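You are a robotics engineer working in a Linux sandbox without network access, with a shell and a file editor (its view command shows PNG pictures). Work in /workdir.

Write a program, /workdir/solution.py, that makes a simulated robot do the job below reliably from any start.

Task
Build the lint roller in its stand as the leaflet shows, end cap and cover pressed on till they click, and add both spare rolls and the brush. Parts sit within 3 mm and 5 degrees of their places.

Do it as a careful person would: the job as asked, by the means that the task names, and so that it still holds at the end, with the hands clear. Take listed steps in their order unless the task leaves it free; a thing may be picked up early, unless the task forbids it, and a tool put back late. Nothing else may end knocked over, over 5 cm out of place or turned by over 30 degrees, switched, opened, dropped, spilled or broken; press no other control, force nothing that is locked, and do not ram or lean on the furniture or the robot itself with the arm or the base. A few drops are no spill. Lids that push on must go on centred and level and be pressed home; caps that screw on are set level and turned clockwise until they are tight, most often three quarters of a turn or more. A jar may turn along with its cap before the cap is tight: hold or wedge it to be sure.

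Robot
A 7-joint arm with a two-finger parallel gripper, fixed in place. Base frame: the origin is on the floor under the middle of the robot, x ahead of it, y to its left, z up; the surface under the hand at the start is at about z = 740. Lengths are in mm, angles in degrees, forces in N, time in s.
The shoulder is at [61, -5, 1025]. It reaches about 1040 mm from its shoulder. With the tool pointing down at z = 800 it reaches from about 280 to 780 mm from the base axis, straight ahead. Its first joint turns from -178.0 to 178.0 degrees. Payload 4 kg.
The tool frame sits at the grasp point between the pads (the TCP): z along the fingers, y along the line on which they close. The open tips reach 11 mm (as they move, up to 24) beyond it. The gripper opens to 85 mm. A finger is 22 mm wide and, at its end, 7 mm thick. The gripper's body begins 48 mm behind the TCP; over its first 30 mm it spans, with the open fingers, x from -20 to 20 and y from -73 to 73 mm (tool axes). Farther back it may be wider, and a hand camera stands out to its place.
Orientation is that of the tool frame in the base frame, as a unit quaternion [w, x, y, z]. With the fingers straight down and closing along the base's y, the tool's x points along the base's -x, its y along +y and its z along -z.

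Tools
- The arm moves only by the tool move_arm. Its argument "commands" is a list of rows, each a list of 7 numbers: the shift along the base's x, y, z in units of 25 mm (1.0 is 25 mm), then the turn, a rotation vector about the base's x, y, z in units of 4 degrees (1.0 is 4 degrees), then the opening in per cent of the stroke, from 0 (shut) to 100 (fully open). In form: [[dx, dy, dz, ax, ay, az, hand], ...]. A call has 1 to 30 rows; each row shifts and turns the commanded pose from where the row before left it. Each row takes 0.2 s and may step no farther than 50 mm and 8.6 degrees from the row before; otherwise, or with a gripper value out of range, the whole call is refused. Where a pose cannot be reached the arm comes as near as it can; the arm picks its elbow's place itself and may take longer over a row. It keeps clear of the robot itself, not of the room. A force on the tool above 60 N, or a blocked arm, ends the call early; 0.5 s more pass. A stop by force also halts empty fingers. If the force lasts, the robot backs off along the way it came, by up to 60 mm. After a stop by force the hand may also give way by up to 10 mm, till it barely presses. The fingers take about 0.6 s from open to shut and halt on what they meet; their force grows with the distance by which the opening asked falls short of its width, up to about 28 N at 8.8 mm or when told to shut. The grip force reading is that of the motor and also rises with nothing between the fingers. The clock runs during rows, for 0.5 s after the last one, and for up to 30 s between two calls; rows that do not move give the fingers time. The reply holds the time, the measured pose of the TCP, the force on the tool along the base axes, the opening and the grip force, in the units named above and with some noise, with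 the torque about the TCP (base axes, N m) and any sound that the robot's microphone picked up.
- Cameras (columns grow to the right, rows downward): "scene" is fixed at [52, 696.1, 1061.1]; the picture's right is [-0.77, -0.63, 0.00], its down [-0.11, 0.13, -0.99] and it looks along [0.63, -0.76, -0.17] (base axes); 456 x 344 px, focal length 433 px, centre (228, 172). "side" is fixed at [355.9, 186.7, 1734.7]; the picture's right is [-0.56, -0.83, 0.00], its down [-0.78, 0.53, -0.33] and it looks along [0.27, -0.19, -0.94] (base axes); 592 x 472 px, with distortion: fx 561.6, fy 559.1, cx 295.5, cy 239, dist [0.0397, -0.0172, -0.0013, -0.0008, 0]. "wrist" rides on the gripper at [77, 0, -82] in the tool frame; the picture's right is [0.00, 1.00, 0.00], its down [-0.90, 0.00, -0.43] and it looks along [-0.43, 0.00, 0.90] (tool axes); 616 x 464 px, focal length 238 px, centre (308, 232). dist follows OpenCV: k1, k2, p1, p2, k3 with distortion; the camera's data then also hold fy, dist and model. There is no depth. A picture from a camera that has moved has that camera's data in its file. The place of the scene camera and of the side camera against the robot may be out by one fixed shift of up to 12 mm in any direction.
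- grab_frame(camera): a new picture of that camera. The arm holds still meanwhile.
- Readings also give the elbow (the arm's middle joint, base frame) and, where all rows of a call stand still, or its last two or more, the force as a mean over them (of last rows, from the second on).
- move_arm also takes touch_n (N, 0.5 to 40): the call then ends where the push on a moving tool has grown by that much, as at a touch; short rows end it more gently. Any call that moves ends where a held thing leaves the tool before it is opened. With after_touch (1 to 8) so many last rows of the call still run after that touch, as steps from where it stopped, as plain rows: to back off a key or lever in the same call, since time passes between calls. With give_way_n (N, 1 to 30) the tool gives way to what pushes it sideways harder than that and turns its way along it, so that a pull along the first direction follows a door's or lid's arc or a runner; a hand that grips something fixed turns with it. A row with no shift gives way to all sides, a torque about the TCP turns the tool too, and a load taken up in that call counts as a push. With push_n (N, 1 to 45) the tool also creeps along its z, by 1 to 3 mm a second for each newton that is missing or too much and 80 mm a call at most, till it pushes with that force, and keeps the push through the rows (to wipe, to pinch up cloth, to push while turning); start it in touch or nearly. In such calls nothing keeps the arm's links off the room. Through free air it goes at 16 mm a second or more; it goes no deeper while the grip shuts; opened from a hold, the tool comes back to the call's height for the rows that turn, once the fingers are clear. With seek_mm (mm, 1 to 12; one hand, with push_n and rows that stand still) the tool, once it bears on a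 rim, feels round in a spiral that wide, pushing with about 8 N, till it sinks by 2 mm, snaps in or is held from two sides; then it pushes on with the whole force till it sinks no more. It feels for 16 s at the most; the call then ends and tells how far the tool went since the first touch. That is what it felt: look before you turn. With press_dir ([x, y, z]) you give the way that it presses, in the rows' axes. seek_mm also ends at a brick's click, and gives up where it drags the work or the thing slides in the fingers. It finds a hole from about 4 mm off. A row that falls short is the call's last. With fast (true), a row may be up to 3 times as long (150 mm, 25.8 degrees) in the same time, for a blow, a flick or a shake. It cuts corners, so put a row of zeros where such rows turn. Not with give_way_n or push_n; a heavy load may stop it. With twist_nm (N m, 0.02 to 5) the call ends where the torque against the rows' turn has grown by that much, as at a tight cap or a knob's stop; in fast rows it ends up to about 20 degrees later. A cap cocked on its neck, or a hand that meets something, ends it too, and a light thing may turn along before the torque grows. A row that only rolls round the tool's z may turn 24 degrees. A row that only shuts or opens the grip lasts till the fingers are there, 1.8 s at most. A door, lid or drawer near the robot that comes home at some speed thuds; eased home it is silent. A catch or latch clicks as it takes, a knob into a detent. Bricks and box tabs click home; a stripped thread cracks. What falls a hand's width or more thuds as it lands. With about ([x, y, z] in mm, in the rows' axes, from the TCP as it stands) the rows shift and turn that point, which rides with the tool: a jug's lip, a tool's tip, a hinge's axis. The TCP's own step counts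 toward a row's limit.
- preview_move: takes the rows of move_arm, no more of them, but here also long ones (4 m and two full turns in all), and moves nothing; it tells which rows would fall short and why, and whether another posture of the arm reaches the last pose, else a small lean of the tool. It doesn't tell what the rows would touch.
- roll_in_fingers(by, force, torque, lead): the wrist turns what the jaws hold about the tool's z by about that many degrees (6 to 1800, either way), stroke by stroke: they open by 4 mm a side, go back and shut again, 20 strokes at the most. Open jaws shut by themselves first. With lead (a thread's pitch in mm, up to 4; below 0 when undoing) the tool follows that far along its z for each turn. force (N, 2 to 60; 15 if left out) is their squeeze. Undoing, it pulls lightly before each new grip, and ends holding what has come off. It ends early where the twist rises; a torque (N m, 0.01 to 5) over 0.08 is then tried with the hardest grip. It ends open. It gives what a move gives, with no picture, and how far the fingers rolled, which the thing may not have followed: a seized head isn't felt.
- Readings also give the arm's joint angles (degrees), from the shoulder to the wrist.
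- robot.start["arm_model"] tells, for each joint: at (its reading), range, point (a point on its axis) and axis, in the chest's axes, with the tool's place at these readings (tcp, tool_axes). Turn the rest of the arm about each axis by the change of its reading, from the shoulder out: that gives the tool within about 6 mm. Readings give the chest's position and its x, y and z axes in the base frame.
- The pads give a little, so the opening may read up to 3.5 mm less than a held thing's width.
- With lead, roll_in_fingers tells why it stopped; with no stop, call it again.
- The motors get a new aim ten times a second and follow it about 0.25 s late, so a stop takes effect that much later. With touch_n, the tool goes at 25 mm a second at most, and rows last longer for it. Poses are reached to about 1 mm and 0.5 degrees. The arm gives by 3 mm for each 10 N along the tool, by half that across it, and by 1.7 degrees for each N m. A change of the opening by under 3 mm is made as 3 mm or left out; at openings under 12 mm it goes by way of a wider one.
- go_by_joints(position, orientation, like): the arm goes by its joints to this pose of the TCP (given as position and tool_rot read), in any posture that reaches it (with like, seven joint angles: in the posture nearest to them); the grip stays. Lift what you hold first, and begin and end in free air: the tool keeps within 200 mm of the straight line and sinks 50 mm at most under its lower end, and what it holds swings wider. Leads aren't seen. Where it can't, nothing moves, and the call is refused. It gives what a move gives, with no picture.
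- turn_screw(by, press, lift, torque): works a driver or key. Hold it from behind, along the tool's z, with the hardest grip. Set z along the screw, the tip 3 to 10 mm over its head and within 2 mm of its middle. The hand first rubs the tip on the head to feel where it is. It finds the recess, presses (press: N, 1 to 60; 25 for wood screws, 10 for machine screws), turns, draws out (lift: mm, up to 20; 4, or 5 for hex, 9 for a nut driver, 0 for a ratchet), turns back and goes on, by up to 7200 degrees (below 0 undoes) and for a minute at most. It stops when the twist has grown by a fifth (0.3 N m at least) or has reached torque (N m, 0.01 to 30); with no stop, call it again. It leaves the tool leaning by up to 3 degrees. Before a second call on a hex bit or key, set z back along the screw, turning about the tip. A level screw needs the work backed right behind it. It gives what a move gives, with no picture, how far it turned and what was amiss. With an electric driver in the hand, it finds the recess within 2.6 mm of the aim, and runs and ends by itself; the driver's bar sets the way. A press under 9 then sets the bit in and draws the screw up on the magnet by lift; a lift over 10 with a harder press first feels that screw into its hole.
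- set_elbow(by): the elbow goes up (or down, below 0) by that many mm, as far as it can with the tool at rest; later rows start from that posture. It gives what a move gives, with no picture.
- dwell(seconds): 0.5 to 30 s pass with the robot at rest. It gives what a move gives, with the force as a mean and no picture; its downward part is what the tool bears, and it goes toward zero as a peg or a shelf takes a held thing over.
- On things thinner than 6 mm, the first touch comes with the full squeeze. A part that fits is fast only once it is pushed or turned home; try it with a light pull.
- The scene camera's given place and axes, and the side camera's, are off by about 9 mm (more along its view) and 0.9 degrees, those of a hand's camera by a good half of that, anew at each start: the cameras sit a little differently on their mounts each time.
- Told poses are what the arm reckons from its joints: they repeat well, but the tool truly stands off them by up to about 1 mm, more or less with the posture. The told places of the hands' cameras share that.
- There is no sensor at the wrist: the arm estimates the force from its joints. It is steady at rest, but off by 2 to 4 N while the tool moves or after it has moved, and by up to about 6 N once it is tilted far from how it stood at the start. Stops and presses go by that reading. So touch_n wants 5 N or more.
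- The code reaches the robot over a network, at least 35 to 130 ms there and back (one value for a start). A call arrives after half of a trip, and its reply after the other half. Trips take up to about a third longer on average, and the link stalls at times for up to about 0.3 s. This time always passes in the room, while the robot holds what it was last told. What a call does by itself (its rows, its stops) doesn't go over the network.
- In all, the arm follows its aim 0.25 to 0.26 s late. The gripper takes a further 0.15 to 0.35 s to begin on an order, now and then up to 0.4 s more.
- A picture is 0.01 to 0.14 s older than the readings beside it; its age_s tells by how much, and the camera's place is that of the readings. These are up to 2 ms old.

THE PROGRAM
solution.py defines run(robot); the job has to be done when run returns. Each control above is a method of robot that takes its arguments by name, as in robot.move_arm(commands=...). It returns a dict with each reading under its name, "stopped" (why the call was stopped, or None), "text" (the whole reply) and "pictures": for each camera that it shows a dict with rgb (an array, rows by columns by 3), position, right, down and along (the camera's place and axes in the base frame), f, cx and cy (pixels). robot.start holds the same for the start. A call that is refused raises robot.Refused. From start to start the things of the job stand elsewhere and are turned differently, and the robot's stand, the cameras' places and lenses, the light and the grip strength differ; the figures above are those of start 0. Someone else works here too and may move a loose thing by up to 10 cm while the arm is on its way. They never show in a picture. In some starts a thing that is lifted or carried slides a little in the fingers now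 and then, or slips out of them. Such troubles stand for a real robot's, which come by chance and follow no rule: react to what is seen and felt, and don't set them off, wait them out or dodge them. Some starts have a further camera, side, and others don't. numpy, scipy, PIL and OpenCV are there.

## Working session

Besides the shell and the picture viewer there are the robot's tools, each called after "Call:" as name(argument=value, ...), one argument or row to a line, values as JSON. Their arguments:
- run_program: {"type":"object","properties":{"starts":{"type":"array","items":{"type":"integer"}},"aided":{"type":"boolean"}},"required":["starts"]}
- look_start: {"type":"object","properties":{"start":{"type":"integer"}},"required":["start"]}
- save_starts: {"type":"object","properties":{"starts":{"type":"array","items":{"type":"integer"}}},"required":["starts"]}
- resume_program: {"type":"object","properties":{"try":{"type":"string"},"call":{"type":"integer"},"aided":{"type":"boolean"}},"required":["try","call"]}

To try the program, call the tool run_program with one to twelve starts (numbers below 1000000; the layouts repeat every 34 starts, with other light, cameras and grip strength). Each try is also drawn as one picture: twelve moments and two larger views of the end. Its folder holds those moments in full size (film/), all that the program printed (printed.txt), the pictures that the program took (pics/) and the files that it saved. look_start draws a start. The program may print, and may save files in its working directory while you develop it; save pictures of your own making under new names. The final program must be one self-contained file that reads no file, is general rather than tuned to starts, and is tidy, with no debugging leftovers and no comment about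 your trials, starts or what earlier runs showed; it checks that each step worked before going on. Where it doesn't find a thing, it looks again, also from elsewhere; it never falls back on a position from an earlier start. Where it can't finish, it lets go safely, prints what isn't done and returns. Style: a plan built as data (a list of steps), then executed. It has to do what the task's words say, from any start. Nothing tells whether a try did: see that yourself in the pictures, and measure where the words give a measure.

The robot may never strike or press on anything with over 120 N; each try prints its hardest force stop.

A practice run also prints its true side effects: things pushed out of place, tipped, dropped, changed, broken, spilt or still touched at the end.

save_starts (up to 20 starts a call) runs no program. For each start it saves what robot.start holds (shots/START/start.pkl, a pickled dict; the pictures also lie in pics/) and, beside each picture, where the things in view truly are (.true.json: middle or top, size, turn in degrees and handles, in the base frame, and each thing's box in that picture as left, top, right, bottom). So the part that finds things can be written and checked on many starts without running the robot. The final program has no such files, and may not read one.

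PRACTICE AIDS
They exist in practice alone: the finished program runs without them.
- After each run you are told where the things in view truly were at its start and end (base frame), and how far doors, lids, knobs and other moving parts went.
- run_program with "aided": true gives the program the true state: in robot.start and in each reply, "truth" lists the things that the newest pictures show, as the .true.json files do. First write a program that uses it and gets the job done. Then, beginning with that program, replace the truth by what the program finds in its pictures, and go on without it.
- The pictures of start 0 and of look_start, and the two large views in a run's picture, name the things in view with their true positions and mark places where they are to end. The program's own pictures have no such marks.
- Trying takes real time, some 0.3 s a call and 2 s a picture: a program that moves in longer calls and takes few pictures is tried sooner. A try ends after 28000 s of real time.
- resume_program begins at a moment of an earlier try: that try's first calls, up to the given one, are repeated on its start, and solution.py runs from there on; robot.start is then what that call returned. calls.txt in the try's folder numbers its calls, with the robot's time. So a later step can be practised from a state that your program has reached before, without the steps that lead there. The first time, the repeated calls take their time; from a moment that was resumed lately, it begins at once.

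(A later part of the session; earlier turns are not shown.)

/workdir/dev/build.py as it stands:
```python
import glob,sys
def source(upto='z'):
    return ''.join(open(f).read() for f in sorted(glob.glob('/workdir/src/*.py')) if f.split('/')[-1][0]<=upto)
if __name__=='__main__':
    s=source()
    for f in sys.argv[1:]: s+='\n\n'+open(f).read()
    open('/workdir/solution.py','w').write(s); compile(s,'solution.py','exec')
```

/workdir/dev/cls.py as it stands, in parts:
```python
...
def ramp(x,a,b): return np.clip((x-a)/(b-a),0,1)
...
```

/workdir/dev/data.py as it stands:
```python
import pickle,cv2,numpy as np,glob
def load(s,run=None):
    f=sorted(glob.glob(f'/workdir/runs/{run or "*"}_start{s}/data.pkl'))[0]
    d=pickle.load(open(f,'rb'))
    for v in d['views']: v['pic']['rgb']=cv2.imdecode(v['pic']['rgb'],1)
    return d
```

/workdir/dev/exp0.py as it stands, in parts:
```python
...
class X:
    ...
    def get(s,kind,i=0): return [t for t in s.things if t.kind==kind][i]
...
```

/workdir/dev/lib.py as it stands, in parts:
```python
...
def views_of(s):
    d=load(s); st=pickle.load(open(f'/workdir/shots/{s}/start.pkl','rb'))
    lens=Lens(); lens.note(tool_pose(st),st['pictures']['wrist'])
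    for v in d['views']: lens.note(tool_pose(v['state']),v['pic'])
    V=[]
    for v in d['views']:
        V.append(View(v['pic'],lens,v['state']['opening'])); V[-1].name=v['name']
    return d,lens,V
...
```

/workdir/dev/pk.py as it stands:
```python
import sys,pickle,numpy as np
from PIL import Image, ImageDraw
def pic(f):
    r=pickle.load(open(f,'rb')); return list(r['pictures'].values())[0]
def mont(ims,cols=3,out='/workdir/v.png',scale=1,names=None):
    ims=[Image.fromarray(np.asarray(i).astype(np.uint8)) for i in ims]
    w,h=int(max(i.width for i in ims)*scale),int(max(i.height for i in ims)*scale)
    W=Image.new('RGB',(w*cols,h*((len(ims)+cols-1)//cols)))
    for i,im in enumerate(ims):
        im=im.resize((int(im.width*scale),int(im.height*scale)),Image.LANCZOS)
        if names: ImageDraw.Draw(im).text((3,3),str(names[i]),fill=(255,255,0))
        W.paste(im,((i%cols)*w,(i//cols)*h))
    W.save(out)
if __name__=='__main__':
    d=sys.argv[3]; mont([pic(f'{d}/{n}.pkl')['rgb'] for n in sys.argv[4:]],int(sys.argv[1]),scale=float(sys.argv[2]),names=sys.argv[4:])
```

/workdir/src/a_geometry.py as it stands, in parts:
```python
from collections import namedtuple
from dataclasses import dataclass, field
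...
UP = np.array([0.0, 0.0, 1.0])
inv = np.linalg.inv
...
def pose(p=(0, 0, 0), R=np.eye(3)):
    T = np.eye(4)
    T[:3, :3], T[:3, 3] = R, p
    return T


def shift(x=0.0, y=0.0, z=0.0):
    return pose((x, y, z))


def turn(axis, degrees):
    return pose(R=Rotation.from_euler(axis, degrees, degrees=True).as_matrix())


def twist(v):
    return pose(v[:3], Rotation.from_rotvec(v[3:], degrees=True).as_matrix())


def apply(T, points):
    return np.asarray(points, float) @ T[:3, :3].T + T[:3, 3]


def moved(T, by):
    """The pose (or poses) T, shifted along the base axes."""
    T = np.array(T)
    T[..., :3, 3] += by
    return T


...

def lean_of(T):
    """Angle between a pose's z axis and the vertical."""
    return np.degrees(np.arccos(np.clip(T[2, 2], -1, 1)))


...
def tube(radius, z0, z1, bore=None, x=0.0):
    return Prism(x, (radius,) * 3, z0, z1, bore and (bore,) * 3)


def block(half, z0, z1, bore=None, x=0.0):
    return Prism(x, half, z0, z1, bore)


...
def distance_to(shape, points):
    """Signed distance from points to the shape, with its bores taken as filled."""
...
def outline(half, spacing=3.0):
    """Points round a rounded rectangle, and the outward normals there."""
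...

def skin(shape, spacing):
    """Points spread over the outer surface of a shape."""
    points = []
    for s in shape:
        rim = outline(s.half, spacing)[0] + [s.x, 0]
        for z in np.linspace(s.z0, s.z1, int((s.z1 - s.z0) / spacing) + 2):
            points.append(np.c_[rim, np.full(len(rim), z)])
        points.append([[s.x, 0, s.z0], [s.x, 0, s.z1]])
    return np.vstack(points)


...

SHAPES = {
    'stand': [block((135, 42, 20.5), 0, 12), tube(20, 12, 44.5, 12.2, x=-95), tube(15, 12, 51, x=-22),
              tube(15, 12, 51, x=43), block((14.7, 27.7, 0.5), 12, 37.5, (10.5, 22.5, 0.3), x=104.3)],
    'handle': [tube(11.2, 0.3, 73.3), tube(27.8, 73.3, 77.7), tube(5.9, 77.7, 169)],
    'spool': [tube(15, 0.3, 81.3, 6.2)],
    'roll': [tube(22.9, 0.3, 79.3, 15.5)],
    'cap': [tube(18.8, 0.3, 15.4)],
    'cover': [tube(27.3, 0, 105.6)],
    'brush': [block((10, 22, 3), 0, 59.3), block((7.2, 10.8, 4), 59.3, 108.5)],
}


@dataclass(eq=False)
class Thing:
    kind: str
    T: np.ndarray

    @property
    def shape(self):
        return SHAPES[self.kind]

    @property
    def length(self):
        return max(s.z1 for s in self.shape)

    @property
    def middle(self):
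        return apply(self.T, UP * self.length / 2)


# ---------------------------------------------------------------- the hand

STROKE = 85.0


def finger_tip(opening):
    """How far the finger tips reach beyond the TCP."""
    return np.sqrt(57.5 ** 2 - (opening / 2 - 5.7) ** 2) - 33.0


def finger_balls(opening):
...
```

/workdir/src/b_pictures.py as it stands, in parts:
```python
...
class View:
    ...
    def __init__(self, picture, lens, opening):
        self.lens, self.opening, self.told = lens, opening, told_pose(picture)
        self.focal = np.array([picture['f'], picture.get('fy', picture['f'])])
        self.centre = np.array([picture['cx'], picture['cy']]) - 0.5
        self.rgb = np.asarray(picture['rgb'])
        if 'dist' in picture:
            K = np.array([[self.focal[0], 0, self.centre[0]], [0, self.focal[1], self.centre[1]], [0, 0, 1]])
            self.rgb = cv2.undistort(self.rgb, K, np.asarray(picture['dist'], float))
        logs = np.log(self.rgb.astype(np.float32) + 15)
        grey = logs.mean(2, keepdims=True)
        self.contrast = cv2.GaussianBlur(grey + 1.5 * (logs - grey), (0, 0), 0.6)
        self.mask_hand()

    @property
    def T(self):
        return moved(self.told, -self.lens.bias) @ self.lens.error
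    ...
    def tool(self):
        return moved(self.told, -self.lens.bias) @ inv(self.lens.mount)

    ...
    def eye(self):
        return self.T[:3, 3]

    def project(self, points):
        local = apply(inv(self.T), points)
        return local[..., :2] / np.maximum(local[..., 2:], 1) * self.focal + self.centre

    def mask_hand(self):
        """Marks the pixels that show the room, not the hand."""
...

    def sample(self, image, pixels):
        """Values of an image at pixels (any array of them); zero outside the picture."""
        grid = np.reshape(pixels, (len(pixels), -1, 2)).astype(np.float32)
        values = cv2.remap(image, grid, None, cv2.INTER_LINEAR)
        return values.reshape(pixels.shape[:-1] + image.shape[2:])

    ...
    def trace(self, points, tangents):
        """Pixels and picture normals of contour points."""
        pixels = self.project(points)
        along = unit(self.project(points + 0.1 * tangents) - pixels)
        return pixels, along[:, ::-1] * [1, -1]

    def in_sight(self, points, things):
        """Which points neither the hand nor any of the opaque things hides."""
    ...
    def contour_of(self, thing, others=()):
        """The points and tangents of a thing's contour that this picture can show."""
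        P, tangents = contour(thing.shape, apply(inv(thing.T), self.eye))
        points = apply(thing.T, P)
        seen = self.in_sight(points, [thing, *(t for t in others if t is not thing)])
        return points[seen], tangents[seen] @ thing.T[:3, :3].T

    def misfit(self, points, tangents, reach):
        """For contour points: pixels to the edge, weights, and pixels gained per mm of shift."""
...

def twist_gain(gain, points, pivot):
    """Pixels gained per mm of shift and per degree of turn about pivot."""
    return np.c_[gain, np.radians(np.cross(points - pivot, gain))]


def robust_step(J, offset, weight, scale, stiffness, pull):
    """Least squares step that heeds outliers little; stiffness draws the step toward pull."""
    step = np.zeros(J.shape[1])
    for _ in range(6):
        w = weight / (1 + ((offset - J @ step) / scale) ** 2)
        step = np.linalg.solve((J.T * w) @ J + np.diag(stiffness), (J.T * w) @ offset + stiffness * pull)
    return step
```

View /workdir/runs/012_start0/film.png

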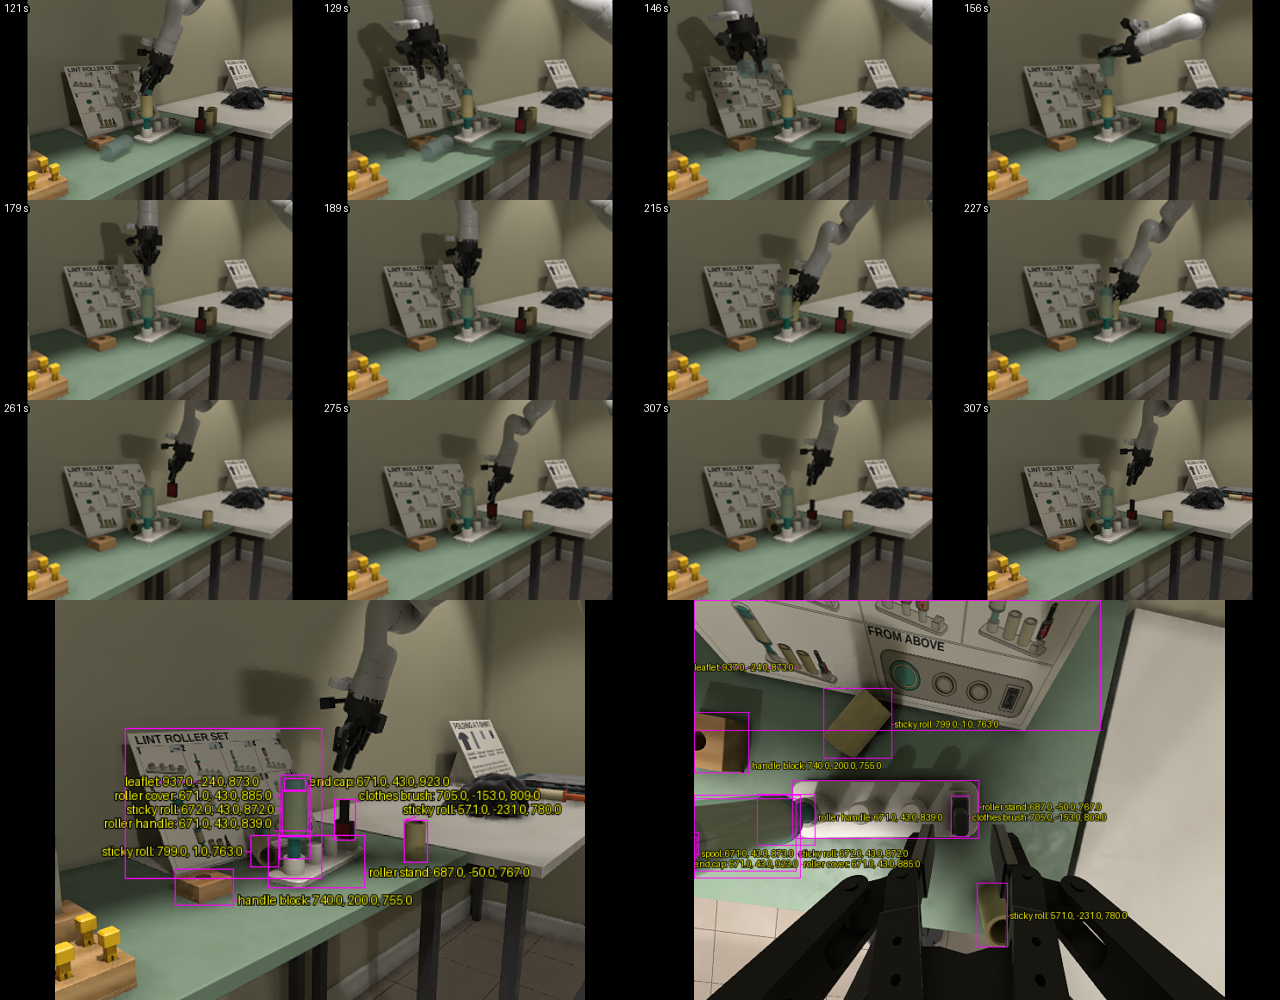

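```bash
cd /workdir && python3 - <<'EOF'
s=open('src/a_geometry.py').read()
s=s.replace('''def lean_of(T):''','''def ramp(x, low, high):
    return np.clip((x - low) / (high - low), 0, 1)


def lean_of(T):''')
s=s.replace('''def skin(shape, spacing):
    """Points spread over the outer surface of a shape."""
    points = []
    for s in shape:
        rim = outline(s.half, spacing)[0] + [s.x, 0]
        for z in np.linspace(s.z0, s.z1, int((s.z1 - s.z0) / spacing) + 2):
            points.append(np.c_[rim, np.full(len(rim), z)])
        points.append([[s.x, 0, s.z0], [s.x, 0, s.z1]])
    return np.vstack(points)
''','''def skin(shape, spacing, offset=0.0):
    """Points spread over the side walls of a shape, or so far outside them."""
    points = []
    for s in shape:
        rim = outline(np.maximum(np.add(s.half, offset), 0.1), spacing)[0] + [s.x, 0]
        rise = max(offset, (s.z0 - s.z1) / 2)
        for z in np.linspace(s.z0 - rise, s.z1 + rise, int((s.z1 - s.z0) / spacing) + 2):
            points.append(np.c_[rim, np.full(len(rim), z)])
    return np.vstack(points)
''')
a=s.index("SHAPES = {"); b=s.index("# ---------------------------------------------------------------- the hand")
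s=s[:a]+'''SHAPES = {
    'leaflet': [block((210, 1, 0.5), 0, 327)],
    'stand': [block((135, 42, 20.5), 0, 12), tube(20, 12, 44.5, 12.2, x=-95), tube(15, 12, 51, x=-22),
              tube(15, 12, 51, x=43), block((14.7, 27.7, 0.5), 12, 37.5, (10.5, 22.5, 0.3), x=104.3)],
    'handle': [tube(11.2, 0.3, 73.3), tube(27.8, 73.3, 77.7), tube(5.9, 77.7, 169)],
    'roll': [tube(22.9, 0.3, 79.3, 15.5)],
    'spool': [tube(15, 0.3, 81.3, 6.2)],
    'brush': [block((10, 22, 3), 0, 59.3), block((7.2, 10.8, 4), 59.3, 108.5)],
    'cap': [tube(18.8, 0.3, 15.4)],
    'cover': [tube(27.3, 0, 105.6)],
}
COLOURS = dict(leaflet='pale', stand='pale', handle='teal', roll='cream', spool='pale', brush='dark', cap='teal',
               cover='clear')
ROUND = {'handle', 'roll', 'spool', 'cap', 'cover'}
# The ways in which each thing can rest on the bench, as turns from upright.
RESTS = {
    'leaflet': [('x', 36)], 'stand': [('y', 0)], 'handle': [('y', 0), ('y', 77), ('y', 103.5)],
    'roll': [('y', 0), ('y', 90)], 'spool': [('y', 0), ('y', 90)], 'brush': [('y', 0), ('y', 90), ('x', 90)],
    'cap': [('y', 0), ('y', 90)], 'cover': [('y', 90), ('y', 0)],
}


@dataclass(eq=False)
class Thing:
    kind: str
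    T: np.ndarray

    @property
    def shape(self):
        return SHAPES[self.kind]

    @property
    def length(self):
        return max(s.z1 for s in self.shape)

    @property
    def middle(self):
        return apply(self.T, UP * self.length / 2)

    def skin(self, spacing, offset=0.0):
        return apply(self.T, skin(self.shape, spacing, offset))

    def distance(self, points):
        return distance_to(self.shape, apply(inv(self.T), points))

    def overlaps(self, other):
        return min(other.distance(self.skin(12, -4)).min(), self.distance(other.skin(12, -4)).min()) < 0


def at_rest(kind, rest, yaw=0.0, spot=(0, 0, 0)):
    """A thing that rests on a surface, with its middle over the spot."""
    thing = Thing(kind, turn('z', yaw) @ turn(*rest))
    thing.T = moved(thing.T, spot - np.r_[thing.middle[:2], thing.skin(6)[:, 2].min() - thing.shape[0].z0])
    return thing


'''+s[b:]
open('src/a_geometry.py','w').write(s)
s=open('src/b_pictures.py').read()
s=s.replace('''        self.mask_hand()

    @property
    def T''','''        red, green, blue = cv2.split(np.log(cv2.GaussianBlur(self.rgb.astype(np.float32), (0, 0), 1.0) + 6))
        self.tones, self.colours = np.dstack([red - green, blue - green, green]), None
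        self.mask_hand()

    @property
    def T''')
s=s.replace('''    def sample(self, image, pixels):''','''    def silhouettes(self, things, offset):
        """Marks the pixels that the things cover, with a margin of offset mm."""
        image = np.zeros_like(self.room)
        for thing in things:
            for prism in thing.shape:
                pixels = self.project(apply(thing.T, skin([prism], 10, offset)))
                cv2.fillConvexPoly(image, cv2.convexHull(np.clip(pixels, -3e4, 3e4).round().astype(np.int32)), 1)
        return image

    def sample(self, image, pixels):''')
s=s.replace('''        grid = np.reshape(pixels, (len(pixels), -1, 2)).astype(np.float32)
''','''        if not len(pixels):
            return np.zeros(pixels.shape[:-1] + image.shape[2:])
        grid = np.reshape(pixels, (len(pixels), -1, 2)).astype(np.float32)
''')
a=s.index("def twist_gain")
s=s[:a]+'''class Palette:
    """Sorts pixels by how their colour differs from the green of the bench in this light."""

    def __init__(self, views):
        tones = np.vstack([view.tones[view.room > 0][::7] for view in views])
        tones = tones[(tones[:, 2] > 3.3) & (np.abs(tones[:, 1] + 0.25) < 0.3)]
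        counts, edges = np.histogram(tones[:, 0], 100, (-0.45, 0.3))
        counts = ndimage.gaussian_filter1d(counts.astype(float), 1.5)
        greenest = np.argmax((counts == ndimage.maximum_filter1d(counts, 9)) & (counts > 0.08 * counts.max()))
        bench = tones[np.abs(tones[:, 0] - edges[greenest] - 0.004) < 0.04]
        self.green = np.median(bench, 0)
        bands = np.array_split((bench - self.green)[np.argsort(bench[:, 2])], 12)
        self.tints = np.array([(np.median(b[:, 2]), np.median(b[:, 1] - 1.5 * b[:, 0])) for b in bands]).T

    def paint(self, view):
        """Gives the view a picture for each colour, with values from 0 to 1."""
        red, blue, light = cv2.split(view.tones - self.green)
        greenish = ramp(red - 0.4 * np.maximum(blue, 0), 0.07, 0.04) * ramp(red, -0.2, -0.14) * ramp(light, -1.9, -1.6)
        tint = blue - 1.5 * red - np.interp(light, *self.tints).astype(np.float32)
        view.colours = {
            'bench': greenish * ramp(np.abs(blue + 0.04), 0.3, 0.25),
            'clear': greenish * ramp(tint, 0.01, 0.09) * ramp(blue, 0.35, 0.3),
            'teal': ramp(red, -0.12, -0.25) * ramp(blue, 0.45, 0.3),
            'cream': ramp(red, 0.1, 0.16) * ramp(red, 0.42, 0.34) * ramp(blue, -0.04, -0.12) * ramp(blue, -0.9, -0.7),
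            'pale': (1 - greenish) * ramp(red, 0.0, 0.04) * ramp(red, 0.32, 0.26) * ramp(blue, -0.16, -0.08)
            * ramp(light, -1.1, -0.7),
            'dark': ramp(red, 0.04, 0.08) * ramp(blue, -0.3, -0.2)
            * np.maximum(ramp(light, -0.2, -0.7), ramp(red, 0.3, 0.42)),
        }


'''+s[a:]
open('src/b_pictures.py','w').write(s)
EOF
cat > src/d_seeing.py <<'EOF'


# ---------------------------------------------------------------- finding things

class Space:
    """Cells over a patch of the bench, and what a set of pictures shows at them."""

    STEP = np.array([4.0, 4.0, 8.0])

    def __init__(self, views, low, high, level):
        self.views, self.level, self.known = views, level, {}
        self.origin = np.r_[low, level + 4]
        self.size = np.r_[np.ceil(np.subtract(high, low) / self.STEP[:2]), 34].astype(int)

    def gather(self, images):
        """For each cell: how many pictures show it, and the mean and the least of the images there."""
        count, total = np.zeros((2, *self.size[::-1]), np.uint16)
        least = np.full(self.size[::-1], 255, np.uint8)
        for view, image in zip(self.views, images):
            coded = ((image * 254 + 1) * view.room).astype(np.uint8)
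            camera = np.r_[np.c_[np.diag(view.focal), view.centre], [[0, 0, 1]]] @ inv(view.T)[:3]
            cells = camera @ pose(self.origin, np.diag(self.STEP))
            for k in range(self.size[2]):
                layer = cv2.warpPerspective(coded, np.c_[cells[:, :2], cells[:, 3] + k * cells[:, 2]],
                                            tuple(self.size[:2]), flags=cv2.WARP_INVERSE_MAP | cv2.INTER_NEAREST)
                count[k] += layer > 0
                total[k] += layer
                np.minimum(least[k], layer - np.uint8(1), out=least[k])
        return count, (total - count) / np.maximum(count * np.float32(254), 508), least * (count > 0) / np.float32(254)

    def colour(self, name):
        if name not in self.known:
            self.known[name] = self.gather([view.colours[name] for view in self.views])[1:]
        return self.known[name]

    def index(self, points):
        """Flat cell offsets of points that are given from a spot on the bench."""
        cells = np.maximum(np.round((points - [0, 0, 4]) / self.STEP), [-1e9, -1e9, 0]).astype(int)
        return cells @ [1, self.size[0], self.size[0] * self.size[1]]

    def on_bench(self):
        """The cells of the bottom layer that lie within the outline of the green bench."""
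        green = cv2.morphologyEx((self.colour('bench')[0][0] > 0.4).astype(np.uint8), cv2.MORPH_OPEN, np.ones((5, 5)))
        inside = np.zeros_like(green)
        if green.any():
            cv2.fillConvexPoly(inside, cv2.convexHull(cv2.findNonZero(green)), 1)
        return inside > 0

    def search(self, kind):
        """Likely things of a kind, with scores: its colour fills them in all pictures, and ends at their skin."""
        mean, least = self.colour(COLOURS[kind])
        shape, allowed = SHAPES[kind], self.on_bench()
        spacing = {'leaflet': 30, 'stand': 16}.get(kind, 11)
        inner, outer = skin(shape, spacing, -2.5), skin(shape, spacing, 6.5)
        outer = outer[distance_to(shape, outer) > 6]
        if kind == 'leaflet':
            inner = np.array([(x, 0, z) for x in np.linspace(-200, 200, 9) for z in (10, 60, 130)])
            outer = np.array([(x, 10, 8) for x in range(-200, 201, 20)]
                             + [(x, 0, z) for x in (-222, 222) for z in range(10, 200, 20)])
        if spacing > 11:
            allowed[::2], allowed[:, ::2] = False, False
        best, choice, options = np.zeros(allowed.size), np.zeros(allowed.size, int), []
        for rest in RESTS[kind]:
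            base = at_rest(kind, rest).T
            step = 360 if kind in ROUND and not rest[1] else {'leaflet': 3, 'stand': 5}.get(kind, 12)
            core = self.index(apply(base, UP * (6 if kind == 'stand' else Thing(kind, base).length / 2)) * UP)
            cells = np.flatnonzero(allowed)
            cells = cells[mean.take(cells + core) > (0.15 if kind in ('roll', 'spool') else 0.35)]
            for yaw in range(0, 360, step):
                T = turn('z', yaw) @ base
                around = apply(T, outer)
                score = (mean.take(cells[:, None] + self.index(apply(T, inner)), mode='clip').mean(1)
                         - least.take(cells[:, None] + self.index(around[around[:, 2] > 0]), mode='clip').mean(1))
                better = score > best[cells]
                best[cells[better]], choice[cells[better]] = score[better], len(options)
                options.append(T)
        peaks = np.flatnonzero((best == ndimage.maximum_filter(best.reshape(allowed.shape), 7).ravel()) & (best > 0.2))
        spots = np.c_[peaks % self.size[0], peaks // self.size[0], 0 * peaks] * self.STEP + self.origin - 4 * UP
        found = [(best[c], Thing(kind, moved(options[choice[c]], spot))) for c, spot in zip(peaks, spots)]
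        return sorted(found, key=lambda pair: -pair[0])[:12]


# ---------------------------------------------------------------- measuring things

ON_BENCH = (30, 30, 0.01, 0.01, 0.01, 30)


def edges_of(things, views, others, reach):
    """For each view that shows the things: the view, contour points, and their misfit."""
    for view in views:
        points, tangents = map(np.vstack, zip(*(view.contour_of(thing, [*things, *others]) for thing in things)))
        if len(points) >= 8:
            offset, weight, gain = view.misfit(points, tangents, reach)
            yield view, points, offset, weight * min(1, 30 / len(points)) / 0.4 ** 2, gain


def refine(things, views, others, play=ON_BENCH, frame=None, reaches=(6, 4, 3, 2, 2)):
    """Shifts and turns the things as one until their contours lie on edges; play is how far is likely, in frame."""
    frame = shift(*things[0].middle) if frame is None else frame
    local, total = [inv(frame) @ thing.T for thing in things], np.zeros(6)
    for reach in reaches:
        rows = [(twist_gain(gain, points, frame[:3, 3]) @ np.kron(np.eye(2), frame[:3, :3]), offset, weight)
                for _, points, offset, weight, gain in edges_of(things, views, others, reach)]
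        if rows:
            total += robust_step(*map(np.concatenate, zip(*rows)), max(reach / 5, 0.5), 1 / np.square(play), -total)
        for thing, T in zip(things, local):
            thing.T = frame @ twist(total) @ T


Match = namedtuple('Match', 'seen colour edges')


def match(thing, views, others):
    """How much of a thing the views can show, the share of that in its colour, and the share of its contour on edges."""
    others = [other for other in others if other is not thing]
    points = thing.skin(9 if thing.length < 200 else 30, -2.5)
    values = np.concatenate([view.sample(view.colours[COLOURS[thing.kind]], view.project(points))
                             [view.in_sight(points, others)] for view in views])
    hits = [(np.abs(offset) < 0.9) * weight / (min(1, 30 / len(offset)) / 0.4 ** 2)
            for _, _, offset, weight, _ in edges_of([thing], views, others, 2.5)]
    return Match(len(values) / len(points), values.mean() if len(values) else 0.0,
                 np.concatenate(hits).mean() if hits else 0.0)


def pad_contour():
    """Points and tangents, in tool axes, on the edges of the wide open finger pads."""
    rows = []
    for side in (1, -1):
        inner, outer = side * 42.94, side * 49.43
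        rows += [(x, y, z, 0, 0, 1) for x, y in ((-11.06, inner), (11.06, outer)) for z in np.linspace(-21, 5.4, 14)]
        rows += [(x, inner, 11.77, 1, 0, 0) for x in np.linspace(-5.7, 5.7, 8)]
        rows += [(9.15, y, 10.52, 0, 1, 0) for y in inner + (outer - inner) * np.linspace(0.2, 0.8, 6)]
    return np.hsplit(np.array(rows), 2)


def hand_view(views):
    """A view in which the room is blurred away and the open fingers stay sharp."""
    view = copy.copy(views[0])
    view.contrast = np.median([v.contrast for v in views], 0).astype(np.float32)
    return view


def place_camera(lens, view):
    """Finds roughly where the camera sits on the hand, from where the finger pads appear."""
    points, tangents = pad_contour()
    lens.error = np.eye(4)
    pixels, normals = view.trace(apply(view.tool, points), tangents @ view.tool[:3, :3].T)
    slope = [cv2.Sobel(view.contrast.mean(2), cv2.CV_32F, *order, scale=1 / 8) for order in ((1, 0), (0, 1))]
    slope = cv2.GaussianBlur(np.dstack(slope), (0, 0), 1.0)
    offsets = np.mgrid[-12:12.1:0.8, -12:12.1:0.8, -21:21.1:1.5].reshape(3, -1).T
    local = apply(inv(lens.mount), points) - offsets[:, None]
    across = (view.sample(slope, local[..., :2] / local[..., 2:] * view.focal + view.centre) * normals).sum(2)
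    lens.error = shift(*offsets[np.argmax(np.sqrt(np.abs(across)).sum(1))])


def calibrate(lens, hand, views, things):
    """Fits the camera's mount, the things and the height of the bench together. Gives the change in that height."""
    pads, tangents = pad_contour()
    rise = 0.0
    for reach in (8, 6, 4, 3, 2, 2):
        points = apply(hand.tool, pads)
        offset, weight, gain = hand.misfit(points, tangents @ hand.tool[:3, :3].T, min(reach, 3))
        rows = [(None, hand, points, offset, weight / 0.4 ** 2, gain)]
        rows += [(k, *row) for k, thing in enumerate(things) for row in edges_of([thing], views, things, reach)]
        blocks = []
        for k, view, points, offset, weight, gain in rows:
            J = np.zeros((len(points), 7 + 3 * len(things)))
            J[:, :6] = -twist_gain(gain, points, view.eye) @ np.kron(np.eye(2), view.T[:3, :3])
            if k is not None:
                J[:, [7 + 3 * k, 8 + 3 * k, 6, 9 + 3 * k]] = twist_gain(gain, points, things[k].middle)[:, [0, 1, 2, 5]]
            blocks.append((J, offset, weight))
        stiffness = np.full(7 + 3 * len(things), 0.3)
        step = robust_step(*map(np.concatenate, zip(*blocks)), max(reach / 5, 0.4), stiffness, 0 * stiffness)
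        lens.error = lens.error @ twist(step[:6])
        rise += step[6]
        for thing, (x, y, yaw) in zip(things, step[7:].reshape(-1, 3)):
            thing.T = shift(*thing.middle) @ twist([x, y, step[6], 0, 0, yaw]) @ shift(*-thing.middle) @ thing.T
    return rise
EOF
sed -i 's/^from collections import namedtuple/import copy\nfrom collections import namedtuple/' src/a_geometry.py
cat > dev/t.py <<'EOF'
from lib import *
for s in map(int,sys.argv[1:]):
    d,lens,V=views_of(s); V=[v for v in V[1:10]]; e,th=pickle.load(open(f'ba{s}.pkl','rb')); th=[Thing(*t) for t in th]
    t0=time.time(); hv=hand_view([v for v in V if v.opening>84]); place_camera(lens,hv); print(s,'cam',lens.error[:3,3],e[:3,3],'%.1f'%(time.time()-t0))
    for v in V: v.mask_hand()
    pal=Palette(V)
    for v in V: pal.paint(v)
    sp=Space(V,(150,-600),(1100,1000),740)
    for k in SHAPES:
        t0=time.time(); f=sp.search(k); out=[]
        for sc,t in f[:5 if k=='roll' else 3]:
            dd=min([np.linalg.norm(o.middle-t.middle) for o in th if o.kind==k]+[999]); out.append('%.2f(%d)'%(sc,dd))
        print('   ',k,*out,'%.1fs'%(time.time()-t0),end=';')
    print()
EOF
cd dev && python3 t.py 0 1 2 3 4 5 6 7 8 9 10 11
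```

```text
0 cam [-2.4  0.8 -3. ] [-2.06  2.79 -3.95] 0.2
    leaflet 0.89(999) 0.70(999) 0.67(999) 0.4s;    stand 0.45(193) 0.44(139) 0.43(189) 0.2s;    handle 0.81(1) 0.53(66) 0.36(348) 0.2s;    roll 0.95(2) 0.93(1) 0.83(2) 0.53(435) 0.44(459) 0.2s;    spool 0.95(1) 0.66(307) 0.63(285) 0.2s;    brush 0.90(1) 0.57(739) 0.51(384) 0.2s;    cap 0.98(1) 0.78(336) 0.69(368) 0.0s;    cover 0.71(2) 0.21(363) 0.1s;
1 cam [-1.6  0.8 -3. ] [-1.04  0.93 -2.47] 0.2
    leaflet 0.89(999) 0.67(999) 0.66(999) 0.3s;    stand 0.43(0) 0.39(213) 0.39(181) 0.3s;    handle 0.83(3) 0.35(215) 0.32(196) 0.1s;    roll 0.99(0) 0.99(1) 0.98(3) 0.54(518) 0.50(480) 0.2s;    spool 0.96(2) 0.70(323) 0.67(310) 0.2s;    brush 0.91(3) 0.53(478) 0.50(819) 0.2s;    cap 0.99(2) 0.78(200) 0.28(332) 0.0s;    cover 0.73(2) 0.20(245) 0.1s;
2 cam [ 0.  -1.6  7.5] [-0.56 -0.2   8.16] 0.2
    leaflet 0.84(999) 0.71(999) 0.69(999) 0.4s;    stand 0.41(200) 0.41(194) 0.40(2) 0.3s;    handle 0.79(3) 0.35(208) 0.34(213) 0.1s;    roll 0.94(1) 0.90(2) 0.85(1) 0.57(438) 0.53(446) 0.2s;    spool 0.70(328) 0.67(217) 0.64(358) 0.2s;    brush 0.90(3) 0.49(782) 0.48(431) 0.2s;    cap 1.00(4) 0.76(202) 0.34(236) 0.0s;    cover 0.43(7) 0.38(594) 0.37(607) 0.2s;
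3 cam [-4.  -3.2  4.5] [-5.29 -2.86  3.93] 0.2
    leaflet 0.90(999) 0.72(999) 0.71(999) 0.4s;    stand 0.44(223) 0.42(216) 0.42(252) 0.3s;    handle 0.84(1) 0.37(108) 0.32(132) 0.1s;    roll 0.98(2) 0.91(2) 0.78(4) 0.60(438) 0.60(435) 0.2s;    spool 0.69(327) 0.66(1) 0.66(380) 0.3s;    brush 0.89(2) 0.57(661) 0.53(753) 0.2s;    cap 0.97(3) 0.81(112) 0.26(246) 0.0s;    cover 0.65(2) 0.30(248) 0.30(223) 0.2s;
4 cam [ 1.6 -1.6  4.5] [ 1.3  -0.64  4.09] 0.2
    leaflet 0.86(999) 0.66(999) 0.65(999) 0.4s;    stand 0.43(203) 0.42(288) 0.40(0) 0.2s;    handle 0.79(3) 0.40(152) 0.1s;    roll 0.99(1) 0.98(3) 0.94(6) 0.50(463) 0.49(526) 0.2s;    spool 0.98(2) 0.68(318) 0.65(521) 0.3s;    brush 0.89(2) 0.50(796) 0.48(396) 0.2s;    cap 0.94(2) 0.77(138) 0.26(311) 0.0s;    cover 0.71(0) 0.21(313) 0.2s;
5 cam [-4.   1.6  3. ] [-4.03  1.39  3.16] 0.2
    leaflet 0.74(999) 0.57(999) 0.56(999) 0.3s;    stand 0.48(212) 0.47(217) 0.47(221) 0.1s;    handle 0.83(5) 0.55(69) 0.32(178) 0.2s;    roll 0.90(8) 0.89(3) 0.87(3) 0.54(536) 0.48(474) 0.2s;    spool 0.83(3) 0.67(514) 0.63(283) 0.2s;    brush 0.60(10) 0.41(286) 0.39(317) 0.2s;    cap 0.93(3) 0.85(180) 0.64(217) 0.0s;    cover 0.81(1) 0.1s;
6 cam [ 0.8 -0.8  6. ] [ 0.25 -0.16  4.99] 0.1
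    leaflet 0.85(999) 0.71(999) 0.69(999) 0.4s;    stand 0.50(101) 0.49(7) 0.48(181) 0.3s;    handle 0.78(4) 0.36(125) 0.33(110) 0.1s;    roll 0.99(4) 0.98(1) 0.95(2) 0.51(662) 0.51(656) 0.2s;    spool 0.77(3) 0.74(343) 0.67(380) 0.3s;    brush 0.92(2) 0.51(387) 0.49(739) 0.3s;    cap 0.99(3) 0.75(114) 0.25(164) 0.0s;    cover 0.77(5) 0.2s;
7 cam [-1.6  0.  15. ] [-1.4   0.69 15.4 ] 0.3
    leaflet 0.83(999) 0.81(999) 0.68(999) 0.4s;    stand 0.45(206) 0.45(200) 0.42(239) 0.3s;    handle 0.86(3) 0.40(111) 0.40(90) 0.2s;    roll 0.98(5) 0.90(4) 0.88(3) 0.55(541) 0.52(542) 0.2s;    spool 0.99(1) 0.67(360) 0.67(293) 0.2s;    brush 0.81(6) 0.53(839) 0.53(855) 0.2s;    cap 0.97(4) 0.76(94) 0.29(279) 0.0s;    cover 0.66(4) 0.24(253) 0.23(277) 0.2s;
8 cam [ -1.6  -2.4 -10.5] [ -1.12  -4.32 -10.66] 0.2
    leaflet 0.93(999) 0.68(999) 0.67(999) 0.3s;    stand 0.40(3) 0.40(317) 0.40(346) 0.1s;    handle 0.84(3) 0.34(272) 0.1s;    roll 0.95(3) 0.88(2) 0.81(4) 0.51(501) 0.45(525) 0.2s;    spool 0.74(2) 0.69(274) 0.64(462) 0.1s;    brush 0.95(3) 0.53(594) 0.51(58) 0.2s;    cap 0.99(1) 0.85(252) 0.27(153) 0.0s;    cover 0.51(4) 0.24(226) 0.1s;
9 cam [-8.   1.6  0. ] [-7.24  1.63 -0.27] 0.1
    leaflet 0.89(999) 0.66(999) 0.65(999) 0.3s;    stand 0.40(3) 0.37(296) 0.36(280) 0.2s;    handle 0.87(4) 0.50(69) 0.36(224) 0.1s;    roll 0.94(3) 0.93(0) 0.92(0) 0.53(500) 0.47(499) 0.2s;    spool 0.98(2) 0.71(189) 0.63(417) 0.2s;    brush 0.89(1) 0.55(345) 0.49(706) 0.2s;    cap 1.00(4) 0.82(239) 0.64(273) 0.0s;    cover 0.71(3) 0.25(250) 0.25(278) 0.2s;
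10 cam [1.6 0.  3. ] [ 2.01 -0.16  2.98] 0.2
    leaflet 0.91(999) 0.72(999) 0.70(999) 0.3s;    stand 0.46(2) 0.41(246) 0.41(237) 0.2s;    handle 0.81(0) 0.32(210) 0.32(232) 0.1s;    roll 0.99(1) 0.99(2) 0.88(0) 0.50(459) 0.50(458) 0.2s;    spool 0.93(2) 0.64(298) 0.61(177) 0.3s;    brush 0.81(2) 0.57(296) 0.49(575) 0.2s;    cap 0.98(1) 0.80(221) 0.24(357) 0.0s;    cover 0.70(3) 0.27(201) 0.26(227) 0.2s;
11 cam [-0.8  0.8  0. ] [-0.37 -0.29  0.62] 0.2
    leaflet 0.92(999) 0.69(999) 0.68(999) 0.3s;    stand 0.43(328) 0.40(248) 0.40(276) 0.2s;    handle 0.80(0) 0.31(324) 0.31(300) 0.1s;    roll 0.97(2) 0.96(2) 0.85(0) 0.56(698) 0.55(698) 0.2s;    spool 0.98(2) 0.69(165) 0.67(451) 0.3s;    brush 0.97(3) 0.53(717) 0.50(734) 0.2s;    cap 0.97(1) 0.75(309) 0.24(361) 0.0s;    cover 0.71(1) 0.22(281) 0.21(241) 0.2s;
```

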